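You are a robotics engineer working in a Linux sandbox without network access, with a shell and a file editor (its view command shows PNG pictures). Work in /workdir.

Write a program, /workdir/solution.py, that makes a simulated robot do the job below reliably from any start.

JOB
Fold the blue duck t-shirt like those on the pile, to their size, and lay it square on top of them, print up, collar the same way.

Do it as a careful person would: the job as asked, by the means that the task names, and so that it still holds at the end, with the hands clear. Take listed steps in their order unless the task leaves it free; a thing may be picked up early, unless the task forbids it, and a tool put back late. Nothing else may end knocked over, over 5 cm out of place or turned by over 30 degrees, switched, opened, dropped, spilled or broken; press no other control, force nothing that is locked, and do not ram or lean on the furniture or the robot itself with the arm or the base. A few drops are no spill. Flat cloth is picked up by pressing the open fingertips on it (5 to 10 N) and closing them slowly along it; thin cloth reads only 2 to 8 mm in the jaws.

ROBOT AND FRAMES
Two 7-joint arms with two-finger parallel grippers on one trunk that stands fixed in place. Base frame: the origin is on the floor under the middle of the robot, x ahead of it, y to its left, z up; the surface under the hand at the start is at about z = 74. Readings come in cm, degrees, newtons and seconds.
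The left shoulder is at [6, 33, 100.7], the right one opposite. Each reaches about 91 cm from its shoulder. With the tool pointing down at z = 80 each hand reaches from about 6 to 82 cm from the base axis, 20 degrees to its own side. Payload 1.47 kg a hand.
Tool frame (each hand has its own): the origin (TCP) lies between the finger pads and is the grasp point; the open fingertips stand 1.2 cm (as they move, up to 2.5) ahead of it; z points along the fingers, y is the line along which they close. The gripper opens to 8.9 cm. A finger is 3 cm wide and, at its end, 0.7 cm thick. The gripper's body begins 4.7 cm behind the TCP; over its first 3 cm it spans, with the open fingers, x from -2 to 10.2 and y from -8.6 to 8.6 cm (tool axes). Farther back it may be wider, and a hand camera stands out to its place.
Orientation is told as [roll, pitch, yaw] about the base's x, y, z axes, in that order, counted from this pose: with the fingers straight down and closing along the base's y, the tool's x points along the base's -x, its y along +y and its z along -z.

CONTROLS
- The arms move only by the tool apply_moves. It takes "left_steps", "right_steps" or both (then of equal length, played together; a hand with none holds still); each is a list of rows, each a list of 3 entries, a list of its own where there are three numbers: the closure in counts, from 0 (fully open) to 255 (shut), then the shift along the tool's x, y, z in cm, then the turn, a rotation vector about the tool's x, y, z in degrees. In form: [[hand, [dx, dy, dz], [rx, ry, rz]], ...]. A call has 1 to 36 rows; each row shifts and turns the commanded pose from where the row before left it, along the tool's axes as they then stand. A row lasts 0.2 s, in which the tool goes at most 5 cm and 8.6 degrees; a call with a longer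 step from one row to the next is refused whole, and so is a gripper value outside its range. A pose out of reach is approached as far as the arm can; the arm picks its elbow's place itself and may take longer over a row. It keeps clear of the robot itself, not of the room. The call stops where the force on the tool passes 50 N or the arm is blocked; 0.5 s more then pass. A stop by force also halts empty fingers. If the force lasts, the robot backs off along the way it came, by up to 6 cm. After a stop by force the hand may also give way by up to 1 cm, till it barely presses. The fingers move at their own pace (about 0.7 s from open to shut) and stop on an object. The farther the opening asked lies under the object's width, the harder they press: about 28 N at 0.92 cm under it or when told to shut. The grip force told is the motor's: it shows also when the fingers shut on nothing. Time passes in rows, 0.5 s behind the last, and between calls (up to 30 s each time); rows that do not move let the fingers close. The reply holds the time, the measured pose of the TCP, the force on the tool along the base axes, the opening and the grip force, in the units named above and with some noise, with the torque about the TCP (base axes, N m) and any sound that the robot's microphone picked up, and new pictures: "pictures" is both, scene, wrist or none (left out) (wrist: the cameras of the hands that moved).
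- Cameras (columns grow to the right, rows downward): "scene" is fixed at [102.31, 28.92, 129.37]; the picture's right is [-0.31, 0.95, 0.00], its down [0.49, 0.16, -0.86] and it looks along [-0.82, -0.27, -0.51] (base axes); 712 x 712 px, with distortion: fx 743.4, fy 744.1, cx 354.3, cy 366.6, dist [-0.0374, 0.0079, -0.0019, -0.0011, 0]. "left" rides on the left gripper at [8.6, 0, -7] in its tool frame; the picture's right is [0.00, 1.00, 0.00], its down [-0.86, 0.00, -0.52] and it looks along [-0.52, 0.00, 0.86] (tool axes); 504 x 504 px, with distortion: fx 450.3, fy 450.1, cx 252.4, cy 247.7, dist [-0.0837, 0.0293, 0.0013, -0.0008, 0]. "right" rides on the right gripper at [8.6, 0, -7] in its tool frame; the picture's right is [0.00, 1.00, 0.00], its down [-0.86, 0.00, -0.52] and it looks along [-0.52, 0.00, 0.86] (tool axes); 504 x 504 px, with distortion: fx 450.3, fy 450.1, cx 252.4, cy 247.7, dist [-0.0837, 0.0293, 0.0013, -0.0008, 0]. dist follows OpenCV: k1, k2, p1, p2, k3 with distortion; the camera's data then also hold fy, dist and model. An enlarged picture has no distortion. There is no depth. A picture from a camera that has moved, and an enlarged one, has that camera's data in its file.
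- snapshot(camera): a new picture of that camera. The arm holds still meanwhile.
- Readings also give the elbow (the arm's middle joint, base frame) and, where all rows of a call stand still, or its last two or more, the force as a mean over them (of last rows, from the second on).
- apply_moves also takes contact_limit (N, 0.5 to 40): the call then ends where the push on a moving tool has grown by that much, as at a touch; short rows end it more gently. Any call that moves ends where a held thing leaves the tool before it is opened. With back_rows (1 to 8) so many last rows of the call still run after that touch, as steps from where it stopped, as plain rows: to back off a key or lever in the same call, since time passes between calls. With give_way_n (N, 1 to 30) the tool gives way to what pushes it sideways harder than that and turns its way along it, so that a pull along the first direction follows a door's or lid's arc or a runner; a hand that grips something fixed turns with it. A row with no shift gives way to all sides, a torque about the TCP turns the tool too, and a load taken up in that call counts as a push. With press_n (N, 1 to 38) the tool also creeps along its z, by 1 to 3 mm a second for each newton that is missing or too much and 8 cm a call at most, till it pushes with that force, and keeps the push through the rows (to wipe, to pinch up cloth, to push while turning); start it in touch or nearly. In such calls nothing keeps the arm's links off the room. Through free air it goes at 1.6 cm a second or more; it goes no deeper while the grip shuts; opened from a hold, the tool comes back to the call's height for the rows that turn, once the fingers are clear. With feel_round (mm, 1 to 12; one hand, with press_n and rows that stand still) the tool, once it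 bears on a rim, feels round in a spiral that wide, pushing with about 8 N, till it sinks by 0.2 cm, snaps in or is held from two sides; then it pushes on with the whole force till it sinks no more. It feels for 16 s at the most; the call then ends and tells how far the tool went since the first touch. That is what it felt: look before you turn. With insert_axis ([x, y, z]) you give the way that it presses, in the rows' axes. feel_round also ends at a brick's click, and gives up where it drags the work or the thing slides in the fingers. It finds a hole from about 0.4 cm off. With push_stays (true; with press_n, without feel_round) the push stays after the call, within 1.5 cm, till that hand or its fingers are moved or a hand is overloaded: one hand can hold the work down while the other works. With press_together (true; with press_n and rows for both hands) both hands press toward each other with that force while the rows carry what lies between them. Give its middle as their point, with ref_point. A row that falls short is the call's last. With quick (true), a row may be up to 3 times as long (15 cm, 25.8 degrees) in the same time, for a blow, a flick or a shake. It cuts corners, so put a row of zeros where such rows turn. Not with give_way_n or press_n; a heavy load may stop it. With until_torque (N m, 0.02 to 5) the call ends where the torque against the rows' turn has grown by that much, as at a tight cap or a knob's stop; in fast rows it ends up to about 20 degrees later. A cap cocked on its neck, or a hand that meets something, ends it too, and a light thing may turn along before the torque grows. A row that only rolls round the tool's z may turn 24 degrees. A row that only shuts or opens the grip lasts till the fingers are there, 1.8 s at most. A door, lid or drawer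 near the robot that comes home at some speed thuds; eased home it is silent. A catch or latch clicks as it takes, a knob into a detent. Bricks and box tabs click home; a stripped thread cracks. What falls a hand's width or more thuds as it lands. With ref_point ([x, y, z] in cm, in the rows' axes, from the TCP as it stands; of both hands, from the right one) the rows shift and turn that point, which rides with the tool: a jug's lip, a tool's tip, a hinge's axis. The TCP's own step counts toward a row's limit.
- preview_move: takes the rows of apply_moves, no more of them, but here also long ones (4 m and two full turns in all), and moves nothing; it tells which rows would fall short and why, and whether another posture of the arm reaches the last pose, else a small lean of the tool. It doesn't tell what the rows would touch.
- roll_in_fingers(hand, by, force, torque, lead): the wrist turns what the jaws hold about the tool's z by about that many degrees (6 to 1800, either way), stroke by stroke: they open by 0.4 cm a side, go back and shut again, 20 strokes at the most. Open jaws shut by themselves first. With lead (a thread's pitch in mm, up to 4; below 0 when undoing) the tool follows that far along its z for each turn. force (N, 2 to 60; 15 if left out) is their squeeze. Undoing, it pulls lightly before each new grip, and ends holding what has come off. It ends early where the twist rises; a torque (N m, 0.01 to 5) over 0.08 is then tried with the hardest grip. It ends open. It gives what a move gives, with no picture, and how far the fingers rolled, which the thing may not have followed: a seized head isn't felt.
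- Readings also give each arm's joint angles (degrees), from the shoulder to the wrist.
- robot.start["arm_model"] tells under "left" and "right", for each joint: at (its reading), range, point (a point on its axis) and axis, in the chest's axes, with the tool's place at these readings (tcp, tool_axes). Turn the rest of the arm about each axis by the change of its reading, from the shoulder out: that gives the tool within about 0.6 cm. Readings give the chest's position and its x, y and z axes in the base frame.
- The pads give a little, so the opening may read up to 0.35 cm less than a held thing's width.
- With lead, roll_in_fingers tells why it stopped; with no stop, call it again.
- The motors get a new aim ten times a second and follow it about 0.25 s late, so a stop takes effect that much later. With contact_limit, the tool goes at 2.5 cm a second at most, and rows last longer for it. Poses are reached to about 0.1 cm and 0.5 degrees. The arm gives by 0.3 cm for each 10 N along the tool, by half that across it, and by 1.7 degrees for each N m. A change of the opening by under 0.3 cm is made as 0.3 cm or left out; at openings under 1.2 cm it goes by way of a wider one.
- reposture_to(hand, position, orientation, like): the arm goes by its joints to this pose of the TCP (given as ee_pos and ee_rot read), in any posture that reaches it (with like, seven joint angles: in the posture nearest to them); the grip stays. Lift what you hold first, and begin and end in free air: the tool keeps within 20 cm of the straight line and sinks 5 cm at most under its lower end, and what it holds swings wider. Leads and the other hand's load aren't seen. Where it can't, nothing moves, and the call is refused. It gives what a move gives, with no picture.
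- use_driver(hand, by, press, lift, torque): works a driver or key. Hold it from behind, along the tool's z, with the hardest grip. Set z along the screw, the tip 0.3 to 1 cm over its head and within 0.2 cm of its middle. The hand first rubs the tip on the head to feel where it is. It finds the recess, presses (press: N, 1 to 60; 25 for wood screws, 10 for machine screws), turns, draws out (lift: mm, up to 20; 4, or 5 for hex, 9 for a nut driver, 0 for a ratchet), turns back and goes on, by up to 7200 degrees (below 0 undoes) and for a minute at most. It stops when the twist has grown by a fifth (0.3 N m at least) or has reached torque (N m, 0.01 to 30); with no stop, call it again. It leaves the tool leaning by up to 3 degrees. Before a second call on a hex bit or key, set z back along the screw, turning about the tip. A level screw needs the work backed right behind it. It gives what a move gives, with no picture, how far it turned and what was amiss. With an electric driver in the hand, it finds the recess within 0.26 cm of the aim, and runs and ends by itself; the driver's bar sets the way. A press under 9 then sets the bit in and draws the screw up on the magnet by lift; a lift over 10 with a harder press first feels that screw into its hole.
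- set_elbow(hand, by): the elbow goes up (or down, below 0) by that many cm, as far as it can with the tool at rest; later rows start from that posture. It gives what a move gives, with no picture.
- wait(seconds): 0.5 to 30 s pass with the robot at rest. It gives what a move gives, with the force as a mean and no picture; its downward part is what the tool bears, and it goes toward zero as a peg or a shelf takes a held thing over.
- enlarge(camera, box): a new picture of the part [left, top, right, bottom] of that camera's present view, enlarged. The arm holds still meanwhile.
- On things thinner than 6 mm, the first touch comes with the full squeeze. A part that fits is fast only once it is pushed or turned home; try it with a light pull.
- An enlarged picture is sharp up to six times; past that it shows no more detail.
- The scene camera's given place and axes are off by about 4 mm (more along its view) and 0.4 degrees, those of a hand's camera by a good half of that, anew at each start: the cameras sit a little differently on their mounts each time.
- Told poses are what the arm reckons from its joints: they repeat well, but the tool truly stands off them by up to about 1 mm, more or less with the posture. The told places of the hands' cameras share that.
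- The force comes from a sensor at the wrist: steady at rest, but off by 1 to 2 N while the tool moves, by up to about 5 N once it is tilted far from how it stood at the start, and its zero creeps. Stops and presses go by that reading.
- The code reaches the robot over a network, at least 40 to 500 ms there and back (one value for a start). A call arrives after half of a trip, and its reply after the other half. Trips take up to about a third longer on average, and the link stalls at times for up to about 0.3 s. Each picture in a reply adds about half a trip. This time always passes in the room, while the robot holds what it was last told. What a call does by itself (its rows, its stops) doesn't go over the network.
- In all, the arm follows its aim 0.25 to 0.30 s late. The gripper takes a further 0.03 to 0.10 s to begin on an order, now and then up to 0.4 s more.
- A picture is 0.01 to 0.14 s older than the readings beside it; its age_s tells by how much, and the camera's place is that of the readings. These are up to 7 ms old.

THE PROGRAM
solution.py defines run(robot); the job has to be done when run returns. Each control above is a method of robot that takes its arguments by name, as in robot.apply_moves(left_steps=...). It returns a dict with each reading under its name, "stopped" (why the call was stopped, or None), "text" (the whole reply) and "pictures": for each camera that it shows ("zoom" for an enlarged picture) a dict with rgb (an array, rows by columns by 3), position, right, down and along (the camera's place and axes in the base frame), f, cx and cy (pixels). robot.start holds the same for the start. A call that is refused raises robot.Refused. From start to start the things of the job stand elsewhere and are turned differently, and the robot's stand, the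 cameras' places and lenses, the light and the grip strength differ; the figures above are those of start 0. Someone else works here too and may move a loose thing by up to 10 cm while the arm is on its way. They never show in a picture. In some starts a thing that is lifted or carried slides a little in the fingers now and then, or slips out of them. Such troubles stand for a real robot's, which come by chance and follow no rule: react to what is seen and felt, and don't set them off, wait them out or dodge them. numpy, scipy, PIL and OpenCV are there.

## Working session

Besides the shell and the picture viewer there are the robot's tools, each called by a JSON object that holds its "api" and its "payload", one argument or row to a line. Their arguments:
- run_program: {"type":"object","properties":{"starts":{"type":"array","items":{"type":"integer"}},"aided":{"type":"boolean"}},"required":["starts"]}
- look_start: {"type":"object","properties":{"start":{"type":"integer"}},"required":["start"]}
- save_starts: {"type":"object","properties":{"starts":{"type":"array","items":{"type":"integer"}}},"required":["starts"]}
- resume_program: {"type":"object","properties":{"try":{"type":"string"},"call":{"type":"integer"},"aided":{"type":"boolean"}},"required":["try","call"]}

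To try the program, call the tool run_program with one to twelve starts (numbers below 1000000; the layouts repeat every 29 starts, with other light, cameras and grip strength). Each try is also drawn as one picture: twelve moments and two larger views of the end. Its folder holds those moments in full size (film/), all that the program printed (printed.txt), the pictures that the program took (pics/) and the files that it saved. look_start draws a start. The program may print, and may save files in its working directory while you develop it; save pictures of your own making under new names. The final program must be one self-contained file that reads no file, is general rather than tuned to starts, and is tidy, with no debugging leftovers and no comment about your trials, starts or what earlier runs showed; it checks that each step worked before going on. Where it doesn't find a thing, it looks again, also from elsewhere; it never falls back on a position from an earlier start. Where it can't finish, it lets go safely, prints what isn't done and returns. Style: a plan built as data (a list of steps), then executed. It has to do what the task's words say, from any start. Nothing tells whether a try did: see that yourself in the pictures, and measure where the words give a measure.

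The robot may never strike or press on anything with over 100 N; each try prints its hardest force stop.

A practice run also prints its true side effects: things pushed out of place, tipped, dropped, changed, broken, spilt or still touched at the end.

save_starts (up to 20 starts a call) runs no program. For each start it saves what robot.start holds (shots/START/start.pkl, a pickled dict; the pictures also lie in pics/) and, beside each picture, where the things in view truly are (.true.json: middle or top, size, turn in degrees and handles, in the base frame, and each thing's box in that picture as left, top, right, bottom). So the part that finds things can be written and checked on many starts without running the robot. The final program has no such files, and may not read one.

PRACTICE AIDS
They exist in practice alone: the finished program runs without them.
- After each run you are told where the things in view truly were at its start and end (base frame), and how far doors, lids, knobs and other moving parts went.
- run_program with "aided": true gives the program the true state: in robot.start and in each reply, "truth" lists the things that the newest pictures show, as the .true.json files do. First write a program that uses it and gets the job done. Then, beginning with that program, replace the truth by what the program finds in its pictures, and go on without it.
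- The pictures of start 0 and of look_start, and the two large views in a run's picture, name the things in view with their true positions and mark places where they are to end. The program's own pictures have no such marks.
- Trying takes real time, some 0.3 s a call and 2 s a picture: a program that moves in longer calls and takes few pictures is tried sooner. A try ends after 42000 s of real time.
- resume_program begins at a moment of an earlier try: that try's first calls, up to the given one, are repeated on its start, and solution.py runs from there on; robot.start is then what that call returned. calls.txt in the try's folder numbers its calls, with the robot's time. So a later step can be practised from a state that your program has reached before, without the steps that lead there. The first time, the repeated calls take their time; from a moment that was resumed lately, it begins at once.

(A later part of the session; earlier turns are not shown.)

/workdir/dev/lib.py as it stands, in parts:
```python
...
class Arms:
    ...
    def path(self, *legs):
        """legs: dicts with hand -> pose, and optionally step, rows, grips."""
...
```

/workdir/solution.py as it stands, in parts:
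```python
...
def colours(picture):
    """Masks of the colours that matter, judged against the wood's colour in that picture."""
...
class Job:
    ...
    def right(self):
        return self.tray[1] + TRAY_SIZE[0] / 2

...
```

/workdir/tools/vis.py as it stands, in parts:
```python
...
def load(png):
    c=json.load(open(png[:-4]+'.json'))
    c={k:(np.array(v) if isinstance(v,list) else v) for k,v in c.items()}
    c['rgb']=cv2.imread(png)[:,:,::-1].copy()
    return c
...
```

{"api": "run_program", "payload": {
  "starts": [63,65,84,74,41,5,82,92,121,150,34,179],
  "aided": true
}}

```text
start 63: the program ran to its end; ended at 24 s after 15 calls; force stops 0; side effects: none; picture: runs/022_start63/film.png
truly, at the start (base frame, cm): blue duck t-shirt middle [57.2, -12.1, 77.5], its own corners (two of the hem, then the upper outer ends) [[60.7, -14.6, 74.6], [54.8, -13.9, 74.5], [48.8, -15.9, 74.5], [61.7, -8.1, 74.5]], the middle of its top edge [51.4, -11.0, 76.6], 20% lying open; washing tray middle [57.1, -13.2, 77.2], turned -86.0 degrees
truly, at the end (base frame, cm): blue duck t-shirt middle [57.2, -12.1, 77.5], its own corners (two of the hem, then the upper outer ends) [[60.7, -14.6, 74.6], [54.8, -13.9, 74.5], [48.8, -15.9, 74.5], [61.7, -8.1, 74.5]], the middle of its top edge [51.4, -11.0, 76.6], 20% lying open
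R 38.0 17.0 [ 56.7 -13.  -86.5] [ 59.1 -98.3] 1.9 21.4 17.4 78.13 236 0

start 65: the program ran to its end; ended at 24 s after 15 calls; force stops 0; side effects: none; picture: runs/022_start65/film.png
truly, at the start (base frame, cm): blue duck t-shirt middle [47.8, 7.8, 77.5], its own corners (two of the hem, then the upper outer ends) [[51.4, 5.4, 74.6], [45.5, 5.9, 74.5], [39.5, 3.9, 74.5], [52.2, 12.0, 74.5]], the middle of its top edge [42.0, 8.8, 76.6], 20% lying open; washing tray middle [47.8, 6.7, 77.2], turned -85.0 degrees
truly, at the end (base frame, cm): blue duck t-shirt middle [47.8, 7.8, 77.5], its own corners (two of the hem, then the upper outer ends) [[51.4, 5.4, 74.6], [45.5, 5.9, 74.5], [39.5, 3.9, 74.5], [52.2, 12.0, 74.5]], the middle of its top edge [42.0, 8.8, 76.6], 20% lying open
R 23.1 42.6 [ 47.8   6.9 -84.5] [ 44.1 -73.1] 1.8 21.1 17.3 78.24 232 0

start 84: the program ran to its end; ended at 24 s after 15 calls; force stops 0; side effects: none; picture: runs/022_start84/film.png
truly, at the start (base frame, cm): blue duck t-shirt middle [45.0, 9.4, 77.5], its own corners (two of the hem, then the upper outer ends) [[49.1, 8.0, 74.6], [43.3, 6.9, 74.5], [38.1, 3.3, 74.5], [48.1, 14.5, 74.5]], the middle of its top edge [39.1, 8.7, 76.6], 20% lying open; washing tray middle [45.3, 8.3, 77.2], turned -69.0 degrees
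truly, at the end (base frame, cm): blue duck t-shirt middle [45.0, 9.4, 77.5], its own corners (two of the hem, then the upper outer ends) [[49.1, 8.0, 74.6], [43.3, 6.9, 74.5], [38.1, 3.3, 74.5], [48.1, 14.5, 74.5]], the middle of its top edge [39.1, 8.7, 76.6], 20% lying open
R 22.9 36.9 [ 45.1   8.2 -69. ] [ 43.6 -78.4] 2.0 21.1 17.3 78.33 237 0

start 74: the program ran to its end; ended at 25 s after 15 calls; force stops 0; side effects: none; picture: runs/022_start74/film.png
truly, at the start (base frame, cm): blue duck t-shirt middle [42.4, -11.3, 77.5], its own corners (two of the hem, then the upper outer ends) [[46.5, -12.8, 74.6], [40.6, -13.6, 74.5], [35.2, -17.0, 74.5], [45.8, -6.2, 74.5]], the middle of its top edge [36.5, -11.6, 76.6], 20% lying open; washing tray middle [42.6, -12.3, 77.2], turned -71.0 degrees
truly, at the end (base frame, cm): blue duck t-shirt middle [42.4, -11.3, 77.5], its own corners (two of the hem, then the upper outer ends) [[46.5, -12.8, 74.6], [40.6, -13.6, 74.5], [35.2, -17.0, 74.5], [45.8, -6.2, 74.5]], the middle of its top edge [36.5, -11.6, 76.6], 20% lying open
R 18.6 26.9 [ 43.  -12.  -71.5] [ 39.1 -88.6] 1.8 21.2 17.4 78.18 240 0

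start 41: the program ran to its end; ended at 20 s after 15 calls; force stops 0; side effects: none; picture: runs/022_start41/film.png
truly, at the start (base frame, cm): blue duck t-shirt middle [46.1, -2.9, 77.5], its own corners (two of the hem, then the upper outer ends) [[48.7, -6.4, 74.6], [43.3, -3.9, 74.5], [37.0, -3.8, 74.5], [51.7, -0.5, 74.5]], the middle of its top edge [41.0, 0.0, 76.6], 20% lying open; washing tray middle [45.7, -3.9, 77.2], turned -104.0 degrees
truly, at the end (base frame, cm): blue duck t-shirt middle [46.1, -2.9, 77.5], its own corners (two of the hem, then the upper outer ends) [[48.7, -6.4, 74.6], [43.3, -3.9, 74.5], [37.0, -3.8, 74.5], [51.7, -0.5, 74.5]], the middle of its top edge [41.0, 0.0, 76.6], 20% lying open
R 23.0 32.4 [  45.6   -3.8 -104.5] [ 44.1 -83.5] 1.6 21.2 17.5 78.21 239 0

start 5: the program ran to its end; ended at 25 s after 15 calls; force stops 0; side effects: none; picture: runs/022_start5/film.png
truly, at the start (base frame, cm): blue duck t-shirt middle [57.2, -12.1, 77.5], its own corners (two of the hem, then the upper outer ends) [[60.7, -14.6, 74.6], [54.8, -13.9, 74.5], [48.8, -15.9, 74.5], [61.7, -8.1, 74.5]], the middle of its top edge [51.4, -11.0, 76.6], 20% lying open; washing tray middle [57.1, -13.2, 77.2], turned -86.0 degrees
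truly, at the end (base frame, cm): blue duck t-shirt middle [57.2, -12.1, 77.5], its own corners (two of the hem, then the upper outer ends) [[60.7, -14.6, 74.6], [54.8, -13.9, 74.5], [48.8, -15.9, 74.5], [61.7, -8.1, 74.5]], the middle of its top edge [51.4, -11.0, 76.6], 20% lying open
R 38.3 17.1 [ 57.2 -13.  -85.5] [ 58.9 -98.6] 2.2 21.3 17.4 78.2 239 0

start 82: the program ran to its end; ended at 26 s after 15 calls; force stops 0; side effects: none; picture: runs/022_start82/film.png
truly, at the start (base frame, cm): blue duck t-shirt middle [48.5, -5.5, 77.5], its own corners (two of the hem, then the upper outer ends) [[50.6, -9.3, 74.6], [45.6, -6.2, 74.5], [39.3, -5.4, 74.5], [54.3, -3.8, 74.5]], the middle of its top edge [43.7, -2.0, 76.6], 20% lying open; washing tray middle [48.0, -6.5, 77.2], turned -111.0 degrees
truly, at the end (base frame, cm): blue duck t-shirt middle [48.5, -5.5, 77.5], its own corners (two of the hem, then the upper outer ends) [[50.6, -9.3, 74.6], [45.6, -6.2, 74.5], [39.3, -5.4, 74.5], [54.3, -3.8, 74.5]], the middle of its top edge [43.7, -2.0, 76.6], 20% lying open
R 23.0 32.1 [  47.8   -6.5 -111. ] [ 43.9 -83.4] 1.7 21.4 17.6 78.25 243 0

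start 92: the program ran to its end; ended at 24 s after 15 calls; force stops 0; side effects: none; picture: runs/022_start92/film.png
truly, at the start (base frame, cm): blue duck t-shirt middle [57.2, -12.1, 77.5], its own corners (two of the hem, then the upper outer ends) [[60.7, -14.6, 74.6], [54.8, -13.9, 74.5], [48.8, -15.9, 74.5], [61.7, -8.1, 74.5]], the middle of its top edge [51.4, -11.0, 76.6], 20% lying open; washing tray middle [57.1, -13.2, 77.2], turned -86.0 degrees
truly, at the end (base frame, cm): blue duck t-shirt middle [57.2, -12.1, 77.5], its own corners (two of the hem, then the upper outer ends) [[60.7, -14.6, 74.6], [54.8, -13.9, 74.5], [48.8, -15.9, 74.5], [61.7, -8.1, 74.5]], the middle of its top edge [51.4, -11.0, 76.6], 20% lying open
R 38.5 17.2 [ 57.4 -13.  -86. ] [ 59.2 -98.8] 2.1 21.5 17.5 78.03 242 0

start 121: the program ran to its end; ended at 26 s after 15 calls; force stops 0; side effects: none; picture: runs/022_start121/film.png
truly, at the start (base frame, cm): blue duck t-shirt middle [57.2, -12.1, 77.5], its own corners (two of the hem, then the upper outer ends) [[60.7, -14.6, 74.6], [54.8, -13.9, 74.5], [48.8, -15.9, 74.5], [61.7, -8.1, 74.5]], the middle of its top edge [51.4, -11.0, 76.6], 20% lying open; washing tray middle [57.1, -13.2, 77.2], turned -86.0 degrees
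truly, at the end (base frame, cm): blue duck t-shirt middle [57.2, -12.1, 77.5], its own corners (two of the hem, then the upper outer ends) [[60.7, -14.6, 74.6], [54.8, -13.9, 74.5], [48.8, -15.9, 74.5], [61.7, -8.1, 74.5]], the middle of its top edge [51.4, -11.0, 76.6], 20% lying open
R 38.1 17.4 [ 57.  -12.9 -86. ] [ 58.7 -98.2] 2.1 21.1 17.2 78.32 240 0

start 150: the program ran to its end; ended at 24 s after 15 calls; force stops 0; side effects: none; picture: runs/022_start150/film.png
truly, at the start (base frame, cm): blue duck t-shirt middle [57.2, -12.1, 77.5], its own corners (two of the hem, then the upper outer ends) [[60.7, -14.6, 74.6], [54.8, -13.9, 74.5], [48.8, -15.9, 74.5], [61.7, -8.1, 74.5]], the middle of its top edge [51.4, -11.0, 76.6], 20% lying open; washing tray middle [57.1, -13.2, 77.2], turned -86.0 degrees
truly, at the end (base frame, cm): blue duck t-shirt middle [57.2, -12.1, 77.5], its own corners (two of the hem, then the upper outer ends) [[60.7, -14.6, 74.6], [54.8, -13.9, 74.5], [48.8, -15.9, 74.5], [61.7, -8.1, 74.5]], the middle of its top edge [51.4, -11.0, 76.6], 20% lying open
R 38.4 17.2 [ 57.3 -13.1 -86. ] [ 58.8 -98.7] 2.2 21.7 17.8 78.0 244 0

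start 34: the program ran to its end; ended at 24 s after 15 calls; force stops 0; side effects: none; picture: runs/022_start34/film.png
truly, at the start (base frame, cm): blue duck t-shirt middle [57.2, -12.1, 77.5], its own corners (two of the hem, then the upper outer ends) [[60.7, -14.6, 74.6], [54.8, -13.9, 74.5], [48.8, -15.9, 74.5], [61.7, -8.1, 74.5]], the middle of its top edge [51.4, -11.0, 76.6], 20% lying open; washing tray middle [57.1, -13.2, 77.2], turned -86.0 degrees
truly, at the end (base frame, cm): blue duck t-shirt middle [57.2, -12.1, 77.5], its own corners (two of the hem, then the upper outer ends) [[60.7, -14.6, 74.6], [54.8, -13.9, 74.5], [48.8, -15.9, 74.5], [61.7, -8.1, 74.5]], the middle of its top edge [51.4, -11.0, 76.6], 20% lying open
R 38.2 16.8 [ 56.9 -13.1 -86.5] [ 58.7 -98.4] 1.9 21.3 17.4 78.14 244 0

start 179: the program ran to its end; ended at 23 s after 15 calls; force stops 0; side effects: none; picture: runs/022_start179/film.png
truly, at the start (base frame, cm): blue duck t-shirt middle [57.2, -12.1, 77.5], its own corners (two of the hem, then the upper outer ends) [[60.7, -14.6, 74.6], [54.8, -13.9, 74.5], [48.8, -15.9, 74.5], [61.7, -8.1, 74.5]], the middle of its top edge [51.4, -11.0, 76.6], 20% lying open; washing tray middle [57.1, -13.2, 77.2], turned -86.0 degrees
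truly, at the end (base frame, cm): blue duck t-shirt middle [57.2, -12.1, 77.5], its own corners (two of the hem, then the upper outer ends) [[60.7, -14.6, 74.6], [54.8, -13.9, 74.5], [48.8, -15.9, 74.5], [61.7, -8.1, 74.5]], the middle of its top edge [51.4, -11.0, 76.6], 20% lying open
R 38.4 17.4 [ 57.2 -13.  -86. ] [ 58.9 -98.3] 2.1 21.4 17.4 78.17 243 0
```

```bash
cd /workdir; ls runs/022_start74/pics | grep png | tr '\n' ' '; cat > tmp/h3.py <<'E'
import sys,glob,cv2,numpy as np; sys.path[:0]=['/workdir/tools','/workdir']
import solution as S, vis
def show(rgb):
    m=S.colours({'rgb':rgb}); o=np.zeros_like(rgb); o[m['warm']]=(50,30,20); o[m['wood']]=(110,75,40); o[m['blue']]=(0,0,255); o[m['green']]=(0,255,0); o[m['pale']]=(255,0,255); o[m['yellow']]=(255,255,0)
    return [cv2.resize(x[:,:,::-1],(310,310)) for x in (rgb,o)]
ims=[]
for s in sys.argv[1:]:
    fs=sorted(f for f in glob.glob(f'runs/022_start{s}/pics/*right.png'))[2:5]
    for f in fs: ims+=show(vis.load(f)['rgb'])
cv2.imwrite('tmp/h1.png',np.vstack([np.hstack(ims[i:i+6]) for i in range(0,len(ims),6)]))
E
python tmp/h3.py 74 84 65 63
```

```text
000_left.png 000_right.png 000_scene.png 004_left.png 005_right.png 007_right.png 010_right.png 013_right.png 018_left.png 019_right.png 
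```

View /workdir/tmp/h1.png

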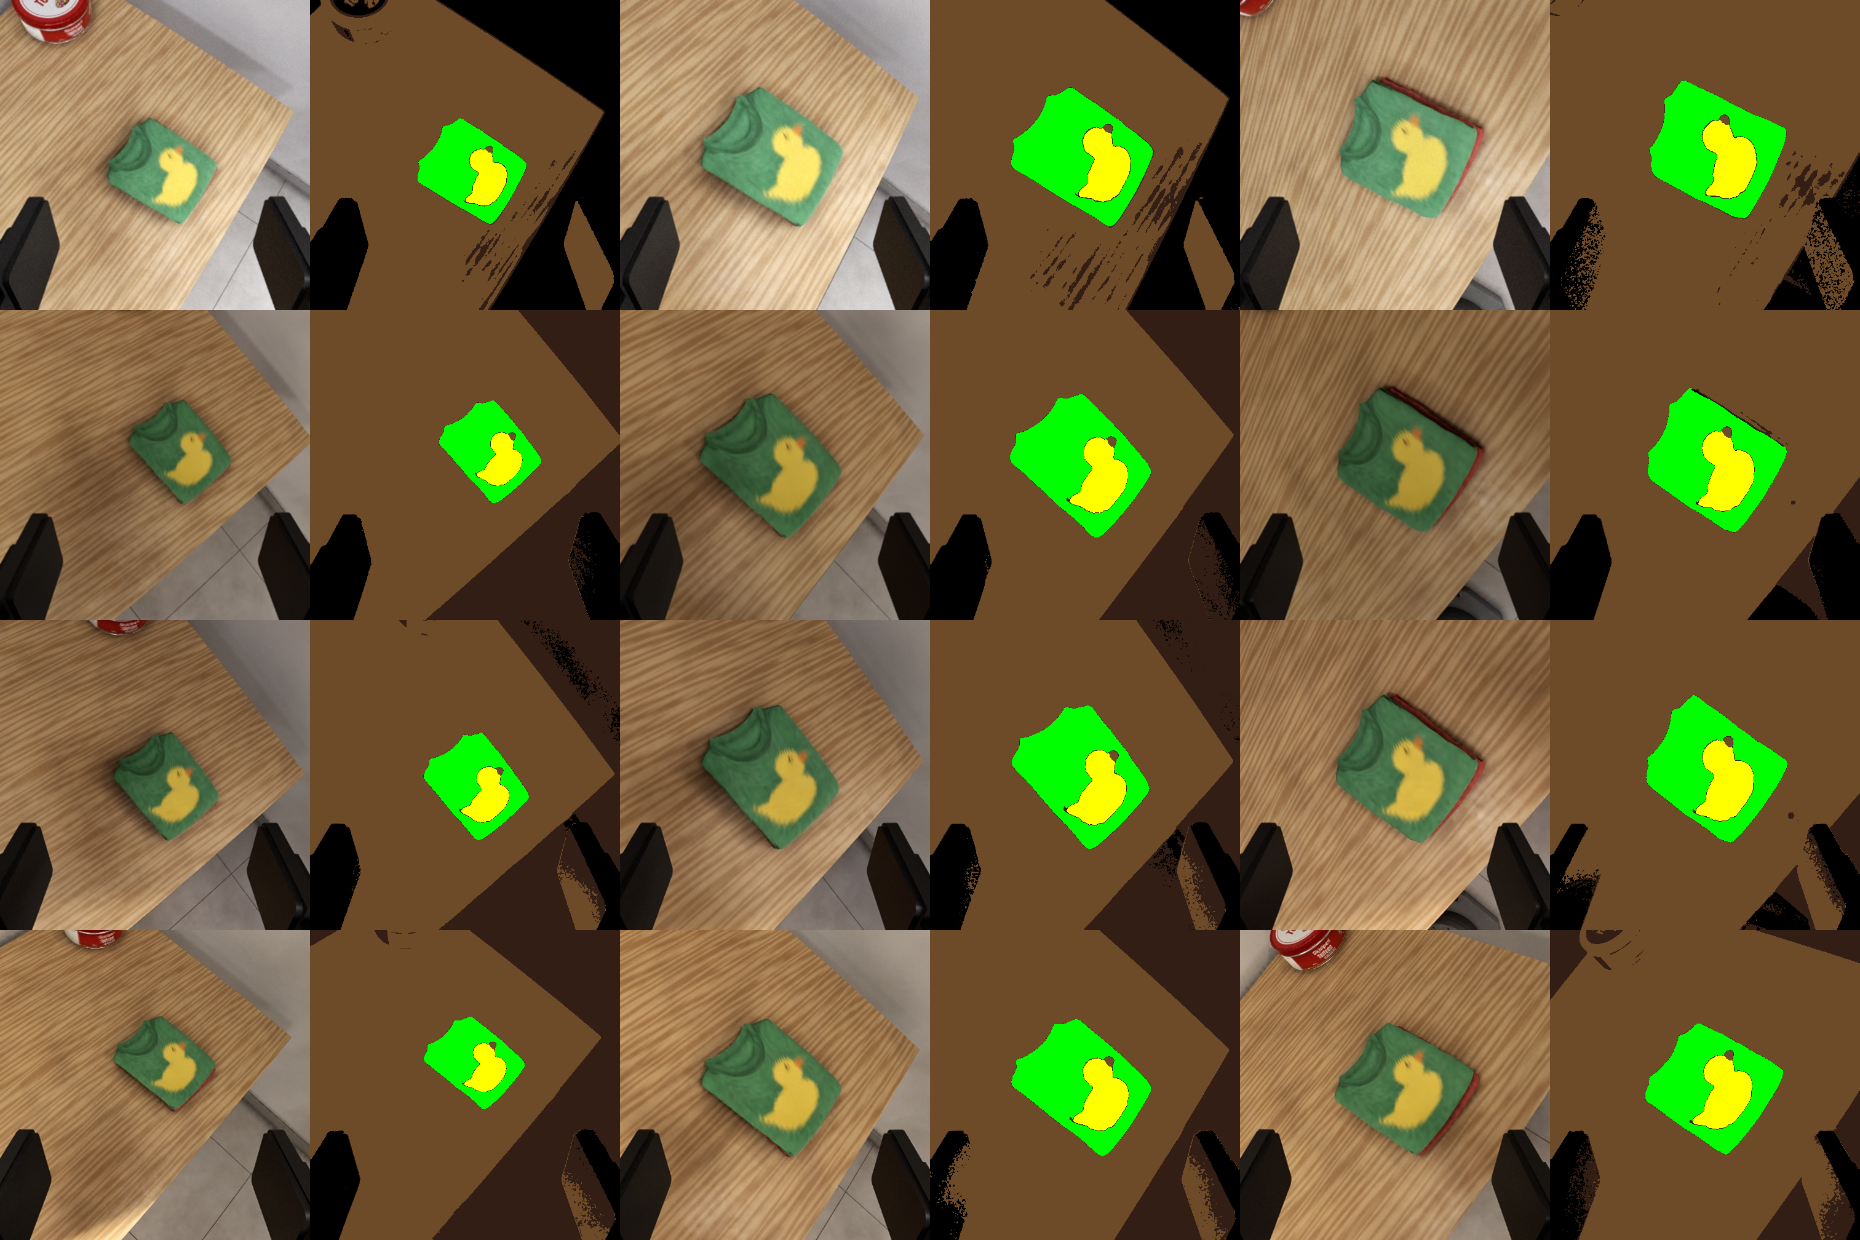

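```bash
cd /workdir && cat dev/p1.py dev/p2.py dev/p3.py > solution.py && wc -l solution.py dev/*.py && diff -r dev dev_b4 && echo same; ls runs | tail -20
```

```text
  1363 solution.py
    46 dev/air.py
    31 dev/e2.py
    36 dev/e3.py
    56 dev/e4.py
    71 dev/e5.py
    55 dev/e6.py
    37 dev/e7.py
    68 dev/e8.py
    42 dev/k1.py
   232 dev/lib.py
   386 dev/p1.py
   261 dev/p2.py
   716 dev/p3.py
  3400 total
Only in dev: air.py
Only in dev: e2.py
Only in dev: e3.py
Only in dev: e4.py
Only in dev: e5.py
Only in dev: e6.py
Only in dev: e7.py
Only in dev: e8.py
Only in dev: k1.py
Only in dev: lib.py
020_start74
020_start76
020_start77
020_start78
020_start81
020_start82
020_start83
020_start84
022_start121
022_start150
022_start179
022_start34
022_start41
022_start5
022_start63
022_start65
022_start74
022_start82
022_start84
022_start92
```

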